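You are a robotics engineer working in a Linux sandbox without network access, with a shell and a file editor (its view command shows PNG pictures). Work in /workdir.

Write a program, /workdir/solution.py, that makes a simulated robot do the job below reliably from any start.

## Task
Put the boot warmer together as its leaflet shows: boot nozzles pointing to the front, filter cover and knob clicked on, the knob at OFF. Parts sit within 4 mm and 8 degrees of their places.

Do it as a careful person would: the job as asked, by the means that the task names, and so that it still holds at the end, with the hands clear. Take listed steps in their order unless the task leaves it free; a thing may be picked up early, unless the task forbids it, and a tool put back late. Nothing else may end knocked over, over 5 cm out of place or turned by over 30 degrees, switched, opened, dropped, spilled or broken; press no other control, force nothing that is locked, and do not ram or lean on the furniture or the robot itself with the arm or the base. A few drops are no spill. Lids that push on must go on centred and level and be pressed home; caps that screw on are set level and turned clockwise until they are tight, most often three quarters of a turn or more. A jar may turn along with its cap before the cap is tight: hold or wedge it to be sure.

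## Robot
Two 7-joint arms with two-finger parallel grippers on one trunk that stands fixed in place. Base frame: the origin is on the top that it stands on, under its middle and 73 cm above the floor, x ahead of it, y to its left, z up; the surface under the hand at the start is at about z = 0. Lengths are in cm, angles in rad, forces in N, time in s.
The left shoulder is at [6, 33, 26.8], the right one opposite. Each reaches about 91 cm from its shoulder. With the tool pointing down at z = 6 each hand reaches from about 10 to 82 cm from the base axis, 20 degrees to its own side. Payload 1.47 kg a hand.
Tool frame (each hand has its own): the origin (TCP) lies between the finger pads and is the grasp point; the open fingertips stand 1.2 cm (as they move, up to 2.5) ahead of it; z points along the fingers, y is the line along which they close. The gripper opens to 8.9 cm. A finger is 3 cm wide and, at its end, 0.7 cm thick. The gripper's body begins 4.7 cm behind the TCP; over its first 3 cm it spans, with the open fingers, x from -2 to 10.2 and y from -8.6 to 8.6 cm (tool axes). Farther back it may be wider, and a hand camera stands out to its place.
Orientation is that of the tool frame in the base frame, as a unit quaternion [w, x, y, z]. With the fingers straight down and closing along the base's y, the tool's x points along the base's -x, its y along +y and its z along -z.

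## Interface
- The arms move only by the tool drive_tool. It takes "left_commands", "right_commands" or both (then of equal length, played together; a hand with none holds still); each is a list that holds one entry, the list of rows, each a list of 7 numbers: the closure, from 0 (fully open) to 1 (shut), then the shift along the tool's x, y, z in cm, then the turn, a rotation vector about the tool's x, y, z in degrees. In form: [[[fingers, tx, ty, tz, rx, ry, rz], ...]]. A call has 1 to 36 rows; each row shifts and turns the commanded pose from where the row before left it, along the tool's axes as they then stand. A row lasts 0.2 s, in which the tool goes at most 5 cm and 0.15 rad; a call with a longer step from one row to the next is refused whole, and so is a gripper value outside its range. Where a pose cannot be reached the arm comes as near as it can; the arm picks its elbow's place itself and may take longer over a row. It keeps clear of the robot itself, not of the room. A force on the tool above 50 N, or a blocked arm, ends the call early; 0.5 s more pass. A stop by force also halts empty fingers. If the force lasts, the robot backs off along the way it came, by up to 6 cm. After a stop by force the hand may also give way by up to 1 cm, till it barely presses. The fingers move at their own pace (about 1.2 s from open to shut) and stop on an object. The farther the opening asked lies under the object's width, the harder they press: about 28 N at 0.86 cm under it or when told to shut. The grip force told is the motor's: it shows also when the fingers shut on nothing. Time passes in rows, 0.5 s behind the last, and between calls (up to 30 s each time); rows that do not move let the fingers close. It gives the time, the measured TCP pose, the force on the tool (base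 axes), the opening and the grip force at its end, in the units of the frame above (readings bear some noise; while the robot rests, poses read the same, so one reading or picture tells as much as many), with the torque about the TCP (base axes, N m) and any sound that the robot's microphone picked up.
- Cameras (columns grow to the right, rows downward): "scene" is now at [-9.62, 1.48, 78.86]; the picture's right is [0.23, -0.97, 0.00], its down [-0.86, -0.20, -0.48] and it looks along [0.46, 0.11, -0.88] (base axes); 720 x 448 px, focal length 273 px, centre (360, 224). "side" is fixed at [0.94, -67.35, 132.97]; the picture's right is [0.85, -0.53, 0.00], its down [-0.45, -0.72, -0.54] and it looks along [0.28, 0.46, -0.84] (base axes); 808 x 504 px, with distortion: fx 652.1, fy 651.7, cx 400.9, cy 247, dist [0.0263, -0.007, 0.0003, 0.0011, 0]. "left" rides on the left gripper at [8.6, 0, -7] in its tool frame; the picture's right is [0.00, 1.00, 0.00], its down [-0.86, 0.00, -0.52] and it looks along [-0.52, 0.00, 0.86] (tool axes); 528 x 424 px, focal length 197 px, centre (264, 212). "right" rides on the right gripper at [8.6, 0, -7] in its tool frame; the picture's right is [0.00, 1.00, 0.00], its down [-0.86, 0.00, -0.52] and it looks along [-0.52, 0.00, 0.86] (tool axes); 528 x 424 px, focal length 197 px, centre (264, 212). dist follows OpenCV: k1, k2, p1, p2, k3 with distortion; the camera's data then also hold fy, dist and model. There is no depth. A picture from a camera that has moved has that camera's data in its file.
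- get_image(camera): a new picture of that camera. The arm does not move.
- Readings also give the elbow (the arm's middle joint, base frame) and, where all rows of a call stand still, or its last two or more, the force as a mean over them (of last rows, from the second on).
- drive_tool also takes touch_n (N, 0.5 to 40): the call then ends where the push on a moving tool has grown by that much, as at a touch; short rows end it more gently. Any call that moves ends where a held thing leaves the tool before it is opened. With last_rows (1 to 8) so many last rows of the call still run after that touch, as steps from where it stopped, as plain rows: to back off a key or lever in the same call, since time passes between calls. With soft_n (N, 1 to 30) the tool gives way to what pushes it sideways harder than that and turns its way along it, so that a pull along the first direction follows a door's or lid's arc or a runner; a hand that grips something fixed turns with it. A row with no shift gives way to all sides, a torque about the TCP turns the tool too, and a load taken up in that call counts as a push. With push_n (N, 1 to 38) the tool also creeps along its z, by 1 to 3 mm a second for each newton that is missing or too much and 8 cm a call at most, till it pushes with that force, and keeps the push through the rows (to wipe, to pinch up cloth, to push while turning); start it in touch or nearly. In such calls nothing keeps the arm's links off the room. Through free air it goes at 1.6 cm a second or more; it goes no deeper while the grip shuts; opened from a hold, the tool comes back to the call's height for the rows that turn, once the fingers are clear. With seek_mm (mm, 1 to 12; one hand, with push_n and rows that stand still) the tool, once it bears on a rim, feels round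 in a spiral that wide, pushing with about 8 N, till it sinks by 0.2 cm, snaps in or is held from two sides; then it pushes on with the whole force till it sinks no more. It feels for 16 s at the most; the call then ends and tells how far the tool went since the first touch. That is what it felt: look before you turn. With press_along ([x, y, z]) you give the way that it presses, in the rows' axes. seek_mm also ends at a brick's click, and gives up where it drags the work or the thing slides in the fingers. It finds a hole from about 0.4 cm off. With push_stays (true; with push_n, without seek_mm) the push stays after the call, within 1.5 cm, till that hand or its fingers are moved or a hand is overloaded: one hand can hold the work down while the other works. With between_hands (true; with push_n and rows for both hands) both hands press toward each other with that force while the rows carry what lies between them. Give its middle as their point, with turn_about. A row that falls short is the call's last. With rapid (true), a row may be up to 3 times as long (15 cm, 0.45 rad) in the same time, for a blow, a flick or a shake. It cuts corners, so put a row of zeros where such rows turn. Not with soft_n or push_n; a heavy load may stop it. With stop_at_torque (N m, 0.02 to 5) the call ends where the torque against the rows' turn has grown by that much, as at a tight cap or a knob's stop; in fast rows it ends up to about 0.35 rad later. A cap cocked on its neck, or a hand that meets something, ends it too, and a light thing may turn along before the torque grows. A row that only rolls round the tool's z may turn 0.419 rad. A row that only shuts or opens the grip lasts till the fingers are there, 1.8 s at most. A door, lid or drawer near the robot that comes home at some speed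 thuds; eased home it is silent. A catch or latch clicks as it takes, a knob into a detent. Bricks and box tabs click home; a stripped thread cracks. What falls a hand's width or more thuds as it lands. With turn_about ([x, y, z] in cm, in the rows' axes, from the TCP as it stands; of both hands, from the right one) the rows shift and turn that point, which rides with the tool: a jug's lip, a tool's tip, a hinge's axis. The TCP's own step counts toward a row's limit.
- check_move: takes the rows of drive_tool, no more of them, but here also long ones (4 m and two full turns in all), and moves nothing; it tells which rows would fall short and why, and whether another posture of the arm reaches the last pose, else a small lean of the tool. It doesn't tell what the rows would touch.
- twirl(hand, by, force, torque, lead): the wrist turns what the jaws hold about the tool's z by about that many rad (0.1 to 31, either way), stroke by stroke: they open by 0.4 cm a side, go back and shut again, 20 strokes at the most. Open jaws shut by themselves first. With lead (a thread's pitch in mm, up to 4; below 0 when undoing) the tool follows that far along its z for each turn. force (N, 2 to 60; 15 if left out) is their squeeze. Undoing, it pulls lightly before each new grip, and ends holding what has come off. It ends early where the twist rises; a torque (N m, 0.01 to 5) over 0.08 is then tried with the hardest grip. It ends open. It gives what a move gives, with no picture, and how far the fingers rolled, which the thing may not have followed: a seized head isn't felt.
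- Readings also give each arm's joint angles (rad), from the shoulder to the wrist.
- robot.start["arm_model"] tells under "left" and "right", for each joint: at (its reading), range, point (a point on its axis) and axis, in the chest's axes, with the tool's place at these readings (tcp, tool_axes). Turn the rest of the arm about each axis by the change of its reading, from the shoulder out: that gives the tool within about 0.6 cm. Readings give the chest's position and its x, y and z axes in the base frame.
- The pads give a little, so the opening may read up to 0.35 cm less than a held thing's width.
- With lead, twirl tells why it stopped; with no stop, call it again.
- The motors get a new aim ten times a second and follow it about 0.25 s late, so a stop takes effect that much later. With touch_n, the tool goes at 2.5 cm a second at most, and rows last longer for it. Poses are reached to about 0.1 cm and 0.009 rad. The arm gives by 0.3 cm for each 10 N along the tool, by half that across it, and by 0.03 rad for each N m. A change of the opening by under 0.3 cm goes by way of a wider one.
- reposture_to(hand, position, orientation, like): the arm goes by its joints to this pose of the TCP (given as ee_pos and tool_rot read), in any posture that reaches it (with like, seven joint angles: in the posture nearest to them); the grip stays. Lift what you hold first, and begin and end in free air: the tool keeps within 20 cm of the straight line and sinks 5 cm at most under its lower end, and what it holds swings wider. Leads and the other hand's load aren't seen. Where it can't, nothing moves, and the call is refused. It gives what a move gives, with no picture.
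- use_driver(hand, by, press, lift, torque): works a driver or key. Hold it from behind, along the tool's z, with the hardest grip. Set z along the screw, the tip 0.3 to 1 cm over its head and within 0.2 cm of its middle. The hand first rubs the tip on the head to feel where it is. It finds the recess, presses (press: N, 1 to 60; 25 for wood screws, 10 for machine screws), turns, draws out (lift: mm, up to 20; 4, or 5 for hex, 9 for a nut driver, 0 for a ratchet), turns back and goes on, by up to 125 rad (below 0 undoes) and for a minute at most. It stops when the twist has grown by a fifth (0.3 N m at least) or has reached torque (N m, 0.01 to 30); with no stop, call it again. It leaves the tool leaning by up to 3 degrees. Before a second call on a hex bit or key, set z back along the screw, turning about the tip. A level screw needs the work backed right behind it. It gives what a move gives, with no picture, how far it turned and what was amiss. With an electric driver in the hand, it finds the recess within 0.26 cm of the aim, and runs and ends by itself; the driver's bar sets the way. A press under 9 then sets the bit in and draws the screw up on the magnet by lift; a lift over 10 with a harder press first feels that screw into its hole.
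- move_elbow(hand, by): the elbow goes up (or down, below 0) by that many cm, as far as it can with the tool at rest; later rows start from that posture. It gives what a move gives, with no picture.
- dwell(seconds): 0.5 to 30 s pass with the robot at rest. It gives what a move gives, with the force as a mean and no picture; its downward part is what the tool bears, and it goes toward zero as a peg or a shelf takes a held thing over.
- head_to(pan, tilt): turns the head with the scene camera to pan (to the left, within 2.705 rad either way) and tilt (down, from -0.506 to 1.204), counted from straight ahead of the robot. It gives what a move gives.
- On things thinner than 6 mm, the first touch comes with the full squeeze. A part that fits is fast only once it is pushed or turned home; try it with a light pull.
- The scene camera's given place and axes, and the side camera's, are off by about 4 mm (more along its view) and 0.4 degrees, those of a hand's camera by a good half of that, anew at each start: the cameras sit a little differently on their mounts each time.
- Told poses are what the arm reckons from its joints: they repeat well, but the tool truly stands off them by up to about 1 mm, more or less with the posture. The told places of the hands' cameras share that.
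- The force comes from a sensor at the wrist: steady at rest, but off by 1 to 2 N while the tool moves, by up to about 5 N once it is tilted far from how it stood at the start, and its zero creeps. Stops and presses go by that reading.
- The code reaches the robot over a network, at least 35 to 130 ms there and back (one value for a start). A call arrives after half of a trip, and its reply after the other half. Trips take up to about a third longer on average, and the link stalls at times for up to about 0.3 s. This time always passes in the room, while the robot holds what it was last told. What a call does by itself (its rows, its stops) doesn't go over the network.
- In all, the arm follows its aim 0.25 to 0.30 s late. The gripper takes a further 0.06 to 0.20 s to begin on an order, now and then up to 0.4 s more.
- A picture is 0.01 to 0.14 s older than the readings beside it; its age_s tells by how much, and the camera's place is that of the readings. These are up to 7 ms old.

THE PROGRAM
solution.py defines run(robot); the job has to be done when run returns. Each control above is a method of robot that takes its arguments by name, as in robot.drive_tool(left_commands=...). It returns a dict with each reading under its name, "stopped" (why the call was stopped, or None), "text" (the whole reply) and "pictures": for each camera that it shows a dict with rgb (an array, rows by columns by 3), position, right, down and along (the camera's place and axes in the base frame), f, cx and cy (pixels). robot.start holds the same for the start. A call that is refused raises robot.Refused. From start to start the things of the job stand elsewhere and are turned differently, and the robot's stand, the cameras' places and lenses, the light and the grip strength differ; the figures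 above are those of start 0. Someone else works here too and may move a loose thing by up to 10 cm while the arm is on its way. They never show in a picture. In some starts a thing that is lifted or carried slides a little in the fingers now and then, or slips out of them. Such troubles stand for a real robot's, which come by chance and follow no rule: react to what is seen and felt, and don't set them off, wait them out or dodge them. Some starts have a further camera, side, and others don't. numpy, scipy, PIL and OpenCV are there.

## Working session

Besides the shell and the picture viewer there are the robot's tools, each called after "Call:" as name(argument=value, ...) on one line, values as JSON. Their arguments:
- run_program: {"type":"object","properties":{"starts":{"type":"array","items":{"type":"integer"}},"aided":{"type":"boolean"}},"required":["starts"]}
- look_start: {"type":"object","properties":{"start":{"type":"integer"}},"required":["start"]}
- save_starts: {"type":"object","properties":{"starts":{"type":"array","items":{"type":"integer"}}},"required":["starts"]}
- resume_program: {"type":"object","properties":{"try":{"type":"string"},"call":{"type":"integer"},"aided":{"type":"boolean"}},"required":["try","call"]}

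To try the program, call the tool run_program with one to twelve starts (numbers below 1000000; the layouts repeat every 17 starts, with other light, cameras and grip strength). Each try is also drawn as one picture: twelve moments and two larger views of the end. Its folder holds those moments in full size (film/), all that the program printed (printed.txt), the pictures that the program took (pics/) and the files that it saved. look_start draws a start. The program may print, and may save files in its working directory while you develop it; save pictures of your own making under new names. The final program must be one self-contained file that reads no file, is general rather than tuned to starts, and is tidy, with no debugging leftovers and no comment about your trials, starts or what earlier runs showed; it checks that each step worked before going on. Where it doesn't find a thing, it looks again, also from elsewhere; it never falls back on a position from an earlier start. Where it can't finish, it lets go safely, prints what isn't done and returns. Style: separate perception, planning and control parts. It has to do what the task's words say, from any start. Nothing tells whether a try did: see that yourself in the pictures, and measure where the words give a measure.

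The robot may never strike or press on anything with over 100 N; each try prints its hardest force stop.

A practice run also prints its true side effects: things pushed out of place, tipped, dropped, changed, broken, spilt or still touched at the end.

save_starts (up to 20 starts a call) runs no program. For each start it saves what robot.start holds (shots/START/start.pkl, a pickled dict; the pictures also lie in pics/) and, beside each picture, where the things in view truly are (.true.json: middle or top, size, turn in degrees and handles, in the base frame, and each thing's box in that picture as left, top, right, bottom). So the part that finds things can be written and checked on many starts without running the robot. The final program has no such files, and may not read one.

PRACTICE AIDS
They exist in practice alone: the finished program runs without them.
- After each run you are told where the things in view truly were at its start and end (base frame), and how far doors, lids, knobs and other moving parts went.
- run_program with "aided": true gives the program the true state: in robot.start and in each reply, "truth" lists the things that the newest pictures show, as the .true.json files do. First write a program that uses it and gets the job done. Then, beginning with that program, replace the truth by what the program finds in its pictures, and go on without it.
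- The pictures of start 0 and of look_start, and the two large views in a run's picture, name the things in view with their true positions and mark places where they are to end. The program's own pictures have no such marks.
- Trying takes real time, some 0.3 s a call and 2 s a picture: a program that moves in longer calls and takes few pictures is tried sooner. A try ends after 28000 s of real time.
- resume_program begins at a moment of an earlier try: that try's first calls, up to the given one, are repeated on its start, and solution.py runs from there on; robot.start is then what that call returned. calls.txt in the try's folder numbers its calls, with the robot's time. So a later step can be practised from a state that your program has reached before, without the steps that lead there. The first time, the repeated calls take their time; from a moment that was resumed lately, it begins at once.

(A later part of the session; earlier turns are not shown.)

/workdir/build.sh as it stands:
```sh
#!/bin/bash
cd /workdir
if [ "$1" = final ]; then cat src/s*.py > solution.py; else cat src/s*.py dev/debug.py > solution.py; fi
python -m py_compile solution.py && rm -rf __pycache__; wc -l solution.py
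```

```bash
cd /workdir; sed -n 331,660p src/s20_perception.py; cat dev/debug.py dev/load.py
```

```text
    found = max((fit(tracers, spots[score.argmax()] @ shift(x) @ LEAFLET_PANEL, belief, (8, 6, 4, 3, 2, 1.5))
                 for x in (-1.5, 0, 1.5)), key=lambda f: f.merit)
    return found.pose @ inverse(LEAFLET_PANEL), found.quality


def find_table(views, board):
    """The table top as far as it is seen, as a box."""
    grid = ground_grid((-50, 60), (-100, 100), 1.0)
    share, _ = mosaic(views, apply(board, grid), lambda view: view.share("table"), COLUMNS + MAST)
    x, y, _ = grid[ndimage.binary_opening(share > 0.6, np.ones((3, 3)))].T
    return Boxes.spanning((x.min() - 0.5, x.max() + 0.5, y.min() - 0.5, y.max() + 0.5, -5, 0)).at(board)


@dataclass(eq=False)
class Thing:
    kind: Kind
    pose: np.ndarray
    inspected: bool = False

    @property
    def boxes(self):
        return self.kind.boxes.at(self.pose)

    @property
    def middle(self):
        return apply(self.pose, self.kind.shape.middle)


def boxes_of(things):
    return sum((thing.boxes for thing in things), Boxes())


@dataclass
class Scene:
    """Where things are. Fitted parts are kept in the base's frame, under their places."""
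    base: np.ndarray
    board: np.ndarray
    leaflet: np.ndarray
    table: Boxes
    clutter: Boxes = field(default_factory=Boxes)
    loose: list = field(default_factory=list)
    fitted: dict = field(default_factory=dict)

    @property
    def ground(self):
        return self.table + BOARD_BOXES.at(self.board)

    @property
    def wall(self):
        """The wall is taken to stand where the table ends."""
        return Boxes([self.table.poses[0] @ shift(self.table.halves[0, 0] + 10, 0, 50)], [(10, 200, 60)])

    def assembled(self):
        return [Thing(thing.kind, self.base @ thing.pose) for thing in self.fitted.values()]

    def fixtures(self):
        return COLUMNS + MAST + CRADLES.at(self.board) + LEAFLET_BOXES.at(self.leaflet) + self.clutter

    def solids(self, without=None):
        """Everything that stands on the ground."""
        parts = boxes_of(thing for thing in self.loose + self.assembled() if thing is not without)
        return self.fixtures() + (BASE_BOXES + BASE_FITTINGS).at(self.base) + parts

    def height(self, points):
        """The height of the table, the board or the base under some points."""
        tops = BOARD_BOXES.at(self.board) + BASE_BOXES.at(self.base)
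        above = points * [1, 1, 0] + [0, 0, 0.6], points * [1, 1, 0] + [0, 0, 4]
        return BOARD_TOP * (tops.distance(above[0]) < 0) + BASE_TOP * (tops.distance(above[1]) < 0)


def find_clutter(views, scene):
    """Boxes over whatever else lies on the table: spots where no view shows the table's colour or a part's."""
    step = 2.0
    grid = apply(scene.board, ground_grid((-45, 45), (-95, 95), step))
    foreign, count = mosaic(views, grid, lambda view: 1 - view.share("table", *PART_COLOURS[:3]), scene.solids())
    flat = grid.reshape(-1, 3)
    open_ground = (scene.table.distance(flat - Z) < -0.9) & (BOARD_BOXES.at(scene.board).distance(flat) > 2)
    spots = (foreign > 0.6) & (count > 1) & open_ground.reshape(count.shape)
    labels, _ = ndimage.label(ndimage.binary_dilation(spots))
    spans = [(a.start, a.stop - 1, b.start, b.stop - 1) for k, (a, b) in enumerate(ndimage.find_objects(labels), 1)
             if (spots & (labels == k)).sum() > 1]
    return Boxes.spanning(*[(-45 + step * x0, -45 + step * x1, -95 + step * y0, -95 + step * y1, 0, 7)
                            for x0, x1, y0, y1 in spans]).at(scene.board)


# ---- Loose parts ---------------------------------------------------------------------

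class Votes:
    """For each part's colour, a grid of how well the views agree that something of that colour is there."""

    STEP = 0.6

    def __init__(self, views, scene, low, high):
        self.low = np.array(low, float)
        axes = [np.arange(a, b, self.STEP, dtype=np.float32) for a, b in zip(low, high)]
        grid = np.stack(np.meshgrid(*axes, indexing="ij"), -1)
        self.columns = grid[:, :, 0].astype(float)
        points = grid.reshape(-1, 3)
        total, count = np.zeros((len(points), len(PART_COLOURS)), np.float32), np.zeros(len(points), np.float32)
        for view in views:
            evidence, depth = self._evidence(view, scene)
            pixels, distance = view.project(points)
            seen = np.nonzero(view.frames(pixels, distance))[0]
            column, row = pixels[seen].round().astype(int).T
            free = distance[seen] < depth[row, column] + 0.3
            total[seen[free]] += evidence[row[free], column[free]]
            count[seen[free]] += 1
        self.grids = {colour: (total[:, k] / (count + 0.5)).reshape(grid.shape[:3])
                      for k, colour in enumerate(PART_COLOURS)}

    @staticmethod
    def _evidence(view, scene):
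        """For each pixel: whether it shows each colour rather than what is known to lie there, and how far that is."""
        column, row = np.meshgrid(*(np.arange(1, n, 3) - c for n, c in zip(view.size, view.centre)))
        rays = np.stack([column, row, np.full(row.shape, view.focal)], -1).reshape(-1, 3) / view.focal
        layers = [scene.table, BOARD_BOXES.at(scene.board) + CRADLES.at(scene.board), BASE_BOXES.at(scene.base),
                  view.robot + (COLUMNS + MAST + LEAFLET_BOXES.at(scene.leaflet)).grown(0.2) + scene.clutter
                  + boxes_of(scene.loose + scene.assembled())]
        depths = np.array([boxes.depth(view.eye, rays @ view.pose[:3, :3].T) for boxes in layers] + [0 * rays[:, 0] + 1e3])
        table, wood, dark, grey, white = (view.likeness(name) for name in ("table", "wood", "dark", "grey", "white"))
        known = np.zeros_like(table)
        anything = np.maximum.reduce([table, wood, grey, white])
        for k, likeness in enumerate((table, wood, dark, anything, anything)):
            there = cv2.dilate((depths.argmin(0) == k).reshape(row.shape).astype(np.uint8), np.ones((2, 2), np.uint8))
            known = np.maximum(known, likeness * cv2.resize(there, tuple(view.size), interpolation=cv2.INTER_NEAREST))
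        own = np.stack([grey, np.maximum(white, 0.4 * grey), view.likeness("teal"), view.likeness("orange")], -1)
        evidence = (own - known[..., None]) / (np.maximum(own.max(2), known) + 0.05)[..., None]
        evidence[..., 1] = np.where(known > 0.5 * grey, evidence[..., 1], np.maximum(evidence[..., 1], 0))
        depth = cv2.resize(depths.min(0).reshape(row.shape), tuple(view.size), interpolation=cv2.INTER_NEAREST)
        return np.where(evidence < 0, 2 * evidence, evidence), depth

    def fill(self, kind, attitude, positions):
        """The mean vote over a part's skin, for one attitude at many positions. Tops show their colour best."""
        grid, skin = self.grids[kind.colour], apply(attitude, kind.skin)
        on_top = kind.boxes.at(attitude).distance(skin + 0.4 * Z) > 0
        weights = np.where(on_top, 1, 0.5 * (skin[:, 2] > skin[:, 2].min() + 0.5) * (kind.colour != "white"))
        cells = np.rint((positions[:, None] + skin[weights > 0] - self.low) / self.STEP).astype(np.int32)
        votes = grid[tuple(np.clip(cells[..., k], 0, grid.shape[k] - 1) for k in range(3))]
        return votes @ weights[weights > 0] / weights.sum()

    def positions(self, colour, scene, highest):
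        """The points of the ground, up to some height, over which something of that colour may be."""
        columns = self.columns.reshape(-1, 3)
        ground = scene.height(columns).reshape(*self.columns.shape[:2], 1)
        over = self.low[2] + self.STEP * np.arange(self.grids[colour].shape[2]) - ground
        votes = ndimage.uniform_filter(self.grids[colour], (3, 3, 1) if colour == "grey" else (2, 2, 1))
        peaks = np.where((over > 1) & (ground <= highest), votes, -1).max(2)
        peaks[((scene.table.distance(columns - 2 * Z) > 0) | (scene.wall.distance(columns) < 3)).reshape(peaks.shape)] = -1
        lowest = max(min(0.3, 0.6 * peaks.max()), np.sort(peaks, None)[-min(1800, peaks.size)])
        spots = self.columns[ndimage.binary_dilation(peaks > lowest)]
        levels = [np.c_[spots[:, :2], scene.height(spots + offset)] for offset in (0 * X, 2 * X, -2 * X, 2 * Y, -2 * Y)]
        positions = np.unique(np.concatenate(levels).round(2), axis=0)
        return positions[positions[:, 2] <= highest]

    def guesses(self, kind, attitudes, positions, solids, count):
        """The poses that the votes favour: at some places, and a few at each."""
        fills = np.array([self.fill(kind, attitude, positions) for attitude in attitudes])
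        alike = (np.array(attitudes)[:, None] @ np.array(kind.symmetries))[..., :3, :3]
        chosen, tries = [], np.zeros(len(positions))
        while len(chosen) < count and fills.size and fills.max() > 0.05:
            a, p = np.unravel_index(fills.argmax(), fills.shape)
            near = np.linalg.norm(positions - positions[p], axis=1) < 2.5
            T = shift(*positions[p]) @ attitudes[a]
            if kind.boxes.clearance(T[None], solids, 1)[0] > -1.0:
                chosen.append((fills[a, p], T))
                tries[near] += 1
            else:
                near = np.linalg.norm(positions - positions[p], axis=1) < 1.3
            fills[np.ix_(np.einsum("asij,ij->as", alike, alike[a, 0]).max(1) > 2.85, near)] = -1
            fills[:, tries >= 3] = -1
        return chosen


def headings_of(kind, rest):
    """A way of resting at each heading, leaving out those that look alike."""
    attitudes, step = [], 5 if kind.boxes.halves.max() > 6 else 10
    for yaw in range(0, 360, step):
        T = turn(Z, yaw) @ rest
        alike = (T @ np.array(kind.symmetries))[:, :3, :3]
        if not any(np.einsum("sij,ij->s", alike, known[:3, :3]).max() > 2.995 for known in attitudes):
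            attitudes.append(T)
    return attitudes


def leanings_of(kind):
    """Ways of resting with one side propped up."""
    tilted = [turn(axis, angle) @ rest for rest in kind.rests for axis in (X, Y) for angle in (-40, -20, 20, 40)]
    return [shift(0, 0, -apply(T, kind.shape.vertices)[:, 2].min()) @ shift(*-apply(T, kind.shape.middle)) @ T
            for T in (shift(*-apply(T, kind.shape.middle)) @ T for T in tilted)]


def tracers_for(kind, T, views, blockers, count=6):
    """Tracers in the views that show a part best."""
    points = apply(T, kind.skin[::7])
    blockers = blockers.near(points.mean(0), 40)
    worth = [view.sees(points, blockers).mean() / np.linalg.norm(view.eye - points.mean(0)) for view in views]
    return [Tracer(kind.shape, views[k], blockers, kind.colour)
            for k in np.argsort(worth)[::-1][:count] if worth[k] > 0]


def settled(kind, T, scene):
    """The pose next to T in which a part rests flat on the ground."""
    downs = np.array([-(rest @ S)[2, :3] for rest in kind.rests for S in kind.symmetries])
    T = aligned(T, downs[(downs @ T[2, :3]).argmin()], -Z, kind.shape.middle)
    ground = scene.height(apply(T, kind.mass_centre)[None])[0]
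    return shift(z=ground - apply(T, kind.shape.vertices)[:, 2].min()) @ T


def fit_loose(kind, guess, views, scene, without=None, reaches=(3, 2, 1.5)):
    """A loose part's fit. It is taken to rest flat unless the pictures speak clearly against that."""
    tracers = tracers_for(kind, guess, views, scene.solids(without).grown(-0.1))
    if not tracers:
        return Fit(guess, 0, 0)
    free = fit(tracers, guess, stiffness((1, 1, 0.5), (8, 8, 15)), reaches + (1.5,))
    flat = fit(tracers, settled(kind, free.pose, scene), stiffness((1, 1, 0.02), (0.2, 0.2, 15)), (3, 2, 1.5))
    level = np.ptp(scene.height(apply(free.pose, kind.skin))) == 0
    return free if free.merit > flat.merit + (0.15 * flat.points + 15 if level else 10) else flat


def polish(kind, T, views, scene, without=None):
    """The best fit around a pose: outlines can mislead by a wall's width, or about which end is which."""
    tracers = tracers_for(kind, T, views, scene.solids(without).grown(-0.1), 4)
    if not tracers:
        return Fit(T, 0, 0)
    middle, sizes = kind.shape.middle, np.ptp(kind.shape.vertices, axis=0)
    length = np.eye(3)[sizes.argmax()]
    changes = [shift(*d * axis) for axis in np.eye(3) for d in (-0.6, 0.6)] + [turn(X, 180), turn(Y, 180), pose()]
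    changes += [shift(*d * length) for d in (-2.2, -1.3, 1.3, 2.2)] + [turn(length, a) for a in (-30, -14, 14, 30)]
    guesses = [T @ shift(*middle) @ change @ shift(*-middle) for change in changes]
    guesses.append(settled(kind, aligned(T, Z, Z, middle), scene))

    def appeal(found):
        return found.merit + 0.08 * found.points * (found.pose[2, 2] > 0.9)

    rough = sorted((fit(tracers, guess, stiffness((1, 1, 0.5), (8, 8, 15)), (4, 3, 2, 1.5)) for guess in guesses), key=appeal)
    best = max((fit_loose(kind, guess, views, scene, without) for guess in (T, rough[-1].pose, rough[-2].pose)), key=appeal)
    return oriented(kind, best, T, views, scene.solids(without))


def pointer_of(T, views, blockers):
    """The angle about the knob's axis at which the red line on its top shows, or None."""
    angles, radii = np.radians(np.arange(360)), np.linspace(0.45, 1.15, 8)
    points = apply(T, np.stack(np.broadcast_arrays(np.outer(np.cos(angles), radii), np.outer(np.sin(angles), radii), 1.9), -1))
    redness, weight = np.zeros(360), np.full(360, 1e-9)
    for view in views:
        sight = view.eye - T[:3, 3]
        seen = view.sees(points.reshape(-1, 3), blockers).reshape(360, -1) & (unit(sight) @ T[:3, 2] > 0.3)
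        if seen.mean() > 0.5:
            red, green, _ = np.moveaxis(np.log(sample(view.sharp, view.project(points)[0]) + 4), -1, 0)
            redness += ((red - green - np.median((red - green)[seen])) * seen).sum(1) / (sight @ sight)
            weight += seen.sum(1) / (sight @ sight)
    profile = ndimage.gaussian_filter1d(redness / weight, 5, mode="wrap")
    return float(profile.argmax()) if profile.max() > 0.04 else None


def oriented(kind, found, reference, views, blockers):
    """Settles what outlines leave open: the knob goes by its pointer, a symmetric part by the reference."""
    T = kind.nearest_twin(found.pose, reference)
    angle = pointer_of(T, views, blockers) if kind is KNOB else None
    return Fit(T if angle is None else T @ turn(Z, angle), found.hits, found.points)


def find_parts(views, scene, wanted, low, high, thorough=False):
    """Searches a region for the wanted kinds of parts, adds its finds to the scene, and gives what is still wanted.

    A thorough search also takes in the top of the base, and parts that lean on something.
    """
    votes, wanted, candidates = Votes(views, scene, low, high), list(wanted), []
    solids = scene.solids()
    tall = solids[solids.poses[:, 2, 3] > 2.5]
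    for kind in dict.fromkeys(wanted):
        positions = votes.positions(kind.colour, scene, 10 if thorough else 2)
        count = 3 * wanted.count(kind) + 6
        guesses = [guess for rest in kind.rests + (leanings_of(kind) if thorough else [])
                   for guess in votes.guesses(kind, headings_of(kind, rest), positions, tall, count)]
        for _, guess in sorted(guesses, key=lambda pair: -pair[0])[:count * (6 if thorough else 3)]:
            tracers = tracers_for(kind, guess, views, solids.grown(-0.1), 4)
            if tracers:
                candidates.append((kind, fit(tracers, guess, stiffness((1, 1, 0.5), (6, 6, 15)), (4, 3, 2, 1.5))))
    for kind, found in sorted(candidates, key=lambda pair: -pair[1].merit):
        free = kind.boxes.clearance(found.pose[None], boxes_of(scene.loose) + tall, 1)[0] > -0.6
        if kind in wanted and free and found.quality > 0.22:
            found = polish(kind, found.pose, views, scene)
            if found.quality > SURE and votes.fill(kind, found.pose, np.zeros((1, 3)))[0] > 0.05:
                scene.loose.append(Thing(kind, found.pose))
                wanted.remove(kind)
    return wanted


# ---- Keeping track ---------------------------------------------------------------------

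def in_sight(thing, views, blockers):
    points = apply(thing.pose, thing.kind.skin[::5])
    return any(np.linalg.norm(view.eye - thing.middle) < 55 and view.sees(points, blockers).mean() > 0.75 for view in views)


def missing_from(views, scene, things):
    """Which of some loose things aren't where the views should show them."""
    return [thing for thing in things if in_sight(thing, views, scene.solids(thing))
            and fit_loose(thing.kind, thing.pose, views, scene, thing).quality < 0.8 * SURE]


def fit_held(kind, guess, view):
    """A part between the fingers: it may have slid along the pads, or turned on them."""
    tracers = [Tracer(kind.shape, view, Boxes(), kind.colour)]
    belief = stiffness((0.5, 0.15, 0.5), (2, 8, 2), view.tool[:3, :3])
    pads = view.tool @ shift(z=1.5)
    slips = [shift(x, 0, z) @ turn(Y, angle) for x in (0, -0.6, 0.6) for z in (0, -0.6, 0.6, 1.3) for angle in (0, -12, 12)]
    fits = [fit(tracers, pads @ slip @ inverse(pads) @ guess, belief, (5, 3, 2, 1.5, 1.5)) for slip in slips]

    def appeal(found):
        distance, angle = separation(found.pose, guess, kind.shape.middle)
        return found.merit - found.points * (0.04 * distance + 0.003 * angle)

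    return oriented(kind, max(fits, key=appeal), guess, [view], Boxes())


def fit_standing(kind, guess, views, blockers):
    """A part that has been put in its place, or nearly."""
    tracers = [Tracer(kind.shape, view, blockers, kind.colour) for view in views]
    fits = [fit(tracers, shift(z=z) @ guess, stiffness((0.2, 0.2, 0.2), 1.5), (4, 3, 2, 1.5, 1.5)) for z in (0, 0.5, 1.0)]
    return oriented(kind, max(fits, key=lambda found: found.merit), guess, views, blockers)


def follow_base(views, scene, load=Boxes()):
    """The base where it was last seen, or a little off."""
    tracers = [Tracer(BASE, view, (boxes_of(scene.loose + scene.assembled()) + load).grown(0.15), "grey") for view in views]
    return fit(tracers, scene.base, stiffness((0.3, 0.3, 0.03), (0.05, 0.05, 1.5)))


# ---- development logging (not part of the final file) ----
import pickle as _pk, time as _tm, traceback as _tb
np.set_printoptions(precision=2, suppress=True, linewidth=200)
_LOG = open('log.txt', 'w'); _S = dict(n=0, truth=[], job=None, calls=0)
def _log(*a):
    print(*a, file=_LOG, flush=True)
def _slant(T): return round(float(np.degrees(np.arccos(np.clip(-T[2, 2], -1, 1)))))
def _terr(kind, T):
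    c = apply(T, kind.shape.middle); tr = [t for t in _S['truth'] if t['name'] == kind.name]
    if not tr: return ''
    t = min(tr, key=lambda t: np.linalg.norm(t['centre'] - c))
    return f"err {c - t['centre']} yaw {heading(T[:3, 0]):.0f}/{t['yaw'] + 90:.0f} tilt {np.degrees(np.arccos(np.clip(T[2, 2], -1, 1))):.1f}/{t['tilt']}"
class _Robot:
    def __init__(self, robot): self._r = robot; self.start = robot.start; self.Refused = robot.Refused
    def __getattr__(self, name):
        f = getattr(self._r, name)
        def call(**k):
            r = f(**k); _S['calls'] += 1
            if name == 'get_image': _S['truth'] = r.get('truth', [])
            else:
                side = 'left' if 'left_commands' in k or k.get('hand') == 'left' else 'right'
                opts = {a: b for a, b in k.items() if 'commands' not in a and a != 'press_along'}
                extra = {a: b for a, b in r.items() if 'sound' in a or 'went' in a or 'heard' in a}
                if opts or r['stopped'] or extra:
                    _log(f"    #{_S['calls']} t{r['time']:.0f} {name[:5]} {side[0]} {opts} pos {np.array(r[side + '_ee_pos'])} F {np.array(r[side + '_wrist_force'])} gap {r[side + '_finger_gap']} {extra or ''} {r['stopped'] or ''}")
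                known = ('time', 'left', 'right', 'chest', 'head', 'stopped', 'truth')
                odd = [l for l in r['text'].split('\n') if l.strip() and not l.startswith(known)]
                if odd: _log('      text:', odd[:4])
            return r
        return call
def _wrap(owner, name, after=None, before=None):
    f = getattr(owner, name) if owner else globals()[name]
    def g(*a, **k):
        if before: before(*a, **k)
        t = _tm.time()
        r = f(*a, **k)
        if after: after(r, _tm.time() - t, *a, **k)
        return r
    if owner: setattr(owner, name, g)
    else: globals()[name] = g
def _state(scene):
    return scene and dict(base=scene.base, board=scene.board, leaflet=scene.leaflet, table=(scene.table.poses, scene.table.halves), clutter=(scene.clutter.poses, scene.clutter.halves),
                loose=[(t.kind.name, t.pose) for t in scene.loose], fitted=[(p.name, t.pose) for p, t in scene.fitted.items()])
def _saveview(v, dt, job):
    v.n = _S['n']; _S['n'] += 1
    _pk.dump(dict(png=cv2.imencode('.png', v.rgb[:, :, ::-1])[1], told=v.told, focal=v.focal, centre=v.centre, tool=v.tool, robot=(v.robot.poses, v.robot.halves), side=job.busy, cam=(v.camera.correction, v.camera.table),
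                  truth=_S['truth'], scene=_state(job.scene), joints=job.hand.joints, gap=job.hand.gap, held=job.held and (job.held.thing.kind.name, job.held.grasp)), open(f'v{v.n:03d}.pkl', 'wb'))
_wrap(Job, 'view', _saveview)
def _vs(views): return 'v' + ','.join(str(getattr(v, 'n', '?')) for v in views[:4])
def _plan(t, dt, P, scene, place, busy):
    _log(f"PLAN {place.name} #{_S['calls']} {dt:.0f}s:", t and f"{'' if t.place else 'DETOUR '}{t.side} {t.thing.kind.name} {t.thing.middle.round(1)} cost {t.cost:.1f} w {t.width} slant {_slant(t.pick)}/{_slant(t.goal @ t.grasp)} pt {apply(t.grasp, (0, 0, fingertip(t.width) - 0.6)).round(1)} goal {t.goal[:3, 3].round(1)} back {t.backs_out}")
_wrap(Planner, 'next_transfer', _plan)
_wrap(None, 'polish', lambda r, dt, kind, T, views, *a: _log(f"  polish {kind.name} {_vs(views)} at {apply(r.pose, kind.shape.middle).round(1)} q {r.quality:.2f} n {r.points:.0f} moved {np.round(separation(r.pose, T, kind.shape.middle), 2)}", _terr(kind, r.pose) if len(views) < 5 else ''))
_wrap(None, 'fit_held', lambda r, dt, kind, T, v: _log(f"  held {kind.name} {_vs([v])} q {r.quality:.2f} n {r.points:.0f} in tool {v.tool[:3, :3].T @ twist_between(T, r.pose, kind.shape.middle)[:3]} {np.degrees(v.tool[:3, :3].T @ twist_between(T, r.pose)[3:]).round(1)}", _terr(kind, r.pose)))
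_wrap(None, 'fit_standing', lambda r, dt, kind, T, views, b: _log(f"  standing {kind.name} {_vs(views)} q {r.quality:.2f} n {r.points:.0f} moved {twist_between(T, r.pose, kind.shape.middle)[:3]} {np.degrees(twist_between(T, r.pose)[3:]).round(1)}", _terr(kind, r.pose)))
_wrap(None, 'follow_base', lambda r, dt, views, scene, *a: _log(f"  base {_vs(views)} q {r.quality:.2f} n {r.points:.0f} at {r.pose[:3, 3]} {heading(r.pose[:3, 0]):.2f}", [t['centre'] for t in _S['truth'] if t['name'] == 'boot warmer base']))
_wrap(None, 'find_parts', lambda r, dt, views, scene, wanted, low, high, thorough=False: _log(f"  find_parts {_vs(views)} {dt:.0f}s thorough {thorough} wanted {len(wanted)} left {[k.name for k in r]}"))
_wrap(None, 'missing_from', lambda r, dt, views, scene, things: r and _log(f"  missing {_vs(views)} {[(t.kind.name, t.middle.round(1)) for t in r]}"))
_wrap(Job, 'misfit', lambda r, dt, job, place, views: _log(f"  misfit {place.name} {r:.2f}"))
_wrap(Job, 'insert', lambda r, dt, job, t: _log(f"  inserted {r}"), lambda job, t: _log(f"  insert: home {(t.goal @ t.grasp)[:3, 3]}"))
_wrap(Hand, 'resists_pull', lambda r, dt, h: _log(f"  pull {r}"))
_wrap(Hand, 'grip', lambda r, dt, h: _log(f"  grip gap {h.gap} F {h.force}"))
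_wrap(Job, 'recover', None, lambda job, s: _log(f"RECOVER #{_S['calls']} {s} {s.where}"))
_wrap(Job, 'inspect', None, lambda job, p: _log(f"INSPECT {p}"))
_run = run
def run(robot):
    t = _tm.time()
    try: _run(_Robot(robot))
    except Exception: print(_tb.format_exc())
    print(f"[{_S['calls']} calls, {_S['n']} views, {_tm.time() - t:.0f}s]")
import pickle,sys,json,glob,time,os
_SRC=sorted(glob.glob('/workdir/src/s*.py'))
for _f in _SRC: exec(compile(open(_f).read(),_f,'exec'))
np.set_printoptions(precision=2,suppress=True,linewidth=200)
def start(s): return pickle.load(open(f'/workdir/shots/{s}/start.pkl','rb'))
def survey(s): return pickle.load(open(f'/workdir/data/survey{s}.pkl','rb'))
KINDS={k.name:k for k,_ in STOCK}
def upright_truth(truth):
    out=[]
    for t in truth:
        k=KINDS.get(t['name'])
        if k and t['tilt']==0:
            T=turn(Z,t['yaw']+90); T[:3,3]=np.array(t['centre'])-T[:3,:3]@k.shape.middle; out.append((k,T))
    return out
def base_y(truth): return [t['centre'][1] for t in truth if t['name']=='boot warmer base'][0]
def views_of(d):
    chest=pose(None,(0.01,0.01,26.8)); arms={h:Arm(d['arm_model'][h],chest) for h in HANDS}; cams={h:Camera() for h in HANDS}; out=[]
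    for sh in d['shots']:
        B=Boxes()
        for h,(T,q,g) in sh['state'].items():
            B=B+(arms[h].boxes(q)[5:]+hand_boxes(g).grown(0.1)[:12].at(T) if h==sh['hand'] else arms[h].boxes(q)+hand_boxes(g).at(T))
        v=View(sh['pic'],cams[sh['hand']],sh['state'][sh['hand']][0],B); v.tag=sh['tag']; v.hand=sh['hand']; out.append(v)
    return out,cams
def draw(view,items,box=None,sc=3,gain=1.,pad=8):
    im=cv2.resize(np.clip(view.rgb[:,:,::-1]*gain,0,255).astype(np.uint8),None,fx=sc,fy=sc,interpolation=cv2.INTER_CUBIC); pts=[]
    for shape,T,occ in items:
        P,uv,n,ty=outline(shape,T,view,occ)
        for u,k in zip(uv,ty):
            cv2.circle(im,tuple(int(round(v*4)) for v in (u+0.5)*sc-0.5),4,[(0,255,0),(255,0,255),(0,255,255)][k],-1,cv2.LINE_AA,2); pts.append(u)
    if box is None and pts:
        pts=np.array(pts); box=[*np.maximum(pts.min(0)-pad,0),*(pts.max(0)+pad)]
    if box is not None:
        x0,y0,x1,y1=[int(v*sc) for v in box]; im=im[y0:y1,x0:x1]
    return im
def wire(im,v,B,sc,col=(0,255,0)):
    for c in B.corners():
        uv,z=v.project(c)
        if z.min()<1: continue
        for i in range(8):
            for b in(1,2,4):
                if not i&b: cv2.line(im,tuple(int(x) for x in (uv[i]+.5)*sc),tuple(int(x) for x in (uv[i|b]+.5)*sc),col,1,cv2.LINE_AA)
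def montage(ims,out='/tmp/m.png',W=1800):
    rows=[];cur=[];w=0
    for i in ims:
        i=i[:,:W]
        if w+i.shape[1]>W: rows.append(cur);cur=[];w=0
        cur.append(i); w+=i.shape[1]
    rows.append(cur); R=[]
    for r in rows:
        H=max(i.shape[0] for i in r); x=np.hstack([cv2.copyMakeBorder(i,0,H-i.shape[0],0,0,0) for i in r]); R.append(cv2.copyMakeBorder(x,0,2,0,W-x.shape[1],0))
    cv2.imwrite(out,np.vstack(R))
def calibrated(s):
    d=survey(s); V,cams=views_of(d); c=pickle.load(open('/workdir/data/calib.pkl','rb'))[s]
    for h in HANDS: cams[h].correction,cams[h].table=c['cams'][h]
    return d,V,cams,c['base'],c['board']
def scene_of(s):
    d,V,cams,base,board=calibrated(s); l,tp,th,cp,ch=pickle.load(open('/workdir/data/scenes.pkl','rb'))[s]
    return d,V,Scene(base,board,l,Boxes(tp,th),Boxes(cp,ch))
def full_scene(s):
    P,base,board,leaflet,t,c=pickle.load(open(f'/workdir/data/parts{s}.pkl','rb'))
    return Scene(base,board,leaflet,Boxes(*t),Boxes(*c),[Thing(KINDS[n],T) for n,T in P])
def arms_of(s):
    st=start(s); return {h:Arm(st['arm_model'][h],pose(np.array(st['chest axes']).T,st['chest position'])) for h in HANDS}
```

```bash
cd /workdir; ./build.sh
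```

```text
2183 solution.py
```

Call:
run_program(starts=[13,5], aided=true)

```text
start 13: the program ran to its end; ended at 818 s after 415 calls; force stops 0; side effects: none; picture: runs/010_start13/film.png
truly, at the start (base frame, cm): boot tube middle [48.4, 26.4, 6.6], turned 170.0 degrees; boot tube middle [49.2, 0.4, 6.6], turned -135.0 degrees; boot tube middle [49.7, 49.7, 6.6], turned 160.0 degrees; boot tube middle [49.3, -14.5, 6.6], turned 167.0 degrees; boot nozzle middle [38.0, 51.0, 4.7], turned -90.0 degrees; glove tube middle [18.4, 32.4, 4.8], turned -11.0 degrees; glove paddle middle [42.7, 43.7, 6.0], turned -94.0 degrees; boot nozzle middle [38.0, -27.0, 4.7], turned -90.0 degrees; glove tube middle [18.8, 11.5, 4.8], turned -132.0 degrees; glove paddle middle [17.0, -1.5, 4.8], turned 11.0 degrees; air filter middle [27.4, 46.5, 3.7], turned -90.0 degrees; drip trough middle [18.7, -18.6, 2.1], turned -162.0 degrees; filter cover middle [27.4, 35.0, 2.3], turned -90.0 degrees; timer knob middle [28.9, -31.1, 2.2], turned 50.0 degrees; boot warmer leaflet middle [64.7, 12.0, 13.3], turned -90.0 degrees; boot warmer base middle [34.4, 12.0, 5.3], turned -90.0 degrees
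truly, at the end (base frame, cm): boot tube middle [41.1, 17.2, 11.4], turned -180.0 degrees; boot tube middle [41.1, 6.8, 11.4], turned -90.0 degrees; boot tube middle [41.1, 17.2, 20.0], turned 92.0 degrees; boot tube middle [41.1, 6.8, 20.0], turned 179.0 degrees; boot nozzle middle [39.2, 6.8, 26.7], turned -91.0 degrees; glove tube middle [35.5, -0.2, 10.8], turned -90.0 degrees; glove paddle middle [35.5, 24.3, 18.2], turned -90.0 degrees; boot nozzle middle [39.2, 17.1, 26.7], turned -87.0 degrees; glove tube middle [35.5, 24.2, 10.8], turned 0.0 degrees; glove paddle middle [35.5, -0.2, 18.2], turned 90.0 degrees; air filter middle [34.0, 16.2, 7.3], turned -90.0 degrees; drip trough middle [27.6, 11.9, 8.4], turned 90.0 degrees; filter cover middle [34.0, 16.2, 9.3], turned -90.0 degrees; timer knob middle [34.0, 6.8, 9.2], turned -93.0 degrees; ball holder middle [10.9, -58.0, 1.3], turned -90.0 degrees; dryer ball middle [28.7, -59.7, 2.6], turned 137.0 degrees
Setback: the knob isn't in its place.
[415 calls, 98 views, 1369s]

start 5: the program ran to its end; ended at 1095 s after 488 calls; force stops 0; side effects: none; picture: runs/010_start5/film.png
truly, at the start (base frame, cm): boot tube middle [50.1, 32.0, 6.6], turned 72.0 degrees; boot tube middle [48.7, -20.4, 6.6], turned 29.0 degrees; boot tube middle [49.5, 2.9, 6.6], turned -157.0 degrees; boot tube middle [57.0, -34.1, 5.4], turned -93.0 degrees; boot nozzle middle [38.0, 31.0, 4.7], turned -90.0 degrees; glove tube middle [17.5, 9.8, 4.8], turned 59.0 degrees; glove paddle middle [19.3, 2.6, 4.8], turned -52.0 degrees; boot nozzle middle [38.0, -47.0, 4.7], turned -90.0 degrees; glove tube middle [16.7, -24.9, 4.8], turned -146.0 degrees; glove paddle middle [18.2, -44.7, 4.8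], turned 89.0 degrees; air filter middle [29.0, 24.7, 3.7], turned -136.0 degrees; drip trough middle [25.3, -34.1, 2.4], turned -171.0 degrees; filter cover middle [28.6, 12.7, 2.3], turned 114.0 degrees; timer knob middle [26.7, -49.2, 2.2], turned -65.0 degrees; boot warmer base middle [34.4, -8.0, 5.3], turned -90.0 degrees; boot warmer board middle [37.9, -8.0, 1.4], turned -90.0 degrees
truly, at the end (base frame, cm): boot tube middle [41.0, -13.1, 11.4], turned 0.0 degrees; boot tube middle [41.0, -2.8, 20.0], turned 1.0 degrees; boot tube middle [41.0, -2.8, 11.4], turned -179.0 degrees; boot tube middle [41.0, -13.2, 20.0], turned -90.0 degrees; boot nozzle middle [39.1, -13.2, 26.7], turned -90.0 degrees; glove tube middle [35.3, 4.2, 10.8], turned 91.0 degrees; glove paddle middle [35.3, 4.2, 18.2], turned -89.0 degrees; boot nozzle middle [39.1, -2.8, 26.7], turned -89.0 degrees; glove tube middle [35.5, -20.2, 10.8], turned 91.0 degrees; glove paddle middle [35.5, -20.3, 18.2], turned 91.0 degrees; air filter middle [33.9, -3.8, 7.3], turned -89.0 degrees; drip trough middle [27.6, -8.1, 8.4], turned 90.0 degrees; filter cover middle [33.8, -3.8, 9.3], turned 90.0 degrees; timer knob middle [33.9, -13.2, 9.2], turned -91.0 degrees; dryer ball middle [28.2, -71.1, 2.6], turned -176.0 degrees; ball holder middle [10.9, -78.0, 1.3], turned -90.0 degrees
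Setback: the boot tube isn't as it was.
Setback: the left glove tube doesn't go in.
Setback: the left glove tube doesn't go in.
Setback: the right hand finds no way.
[488 calls, 115 views, 2123s]
```

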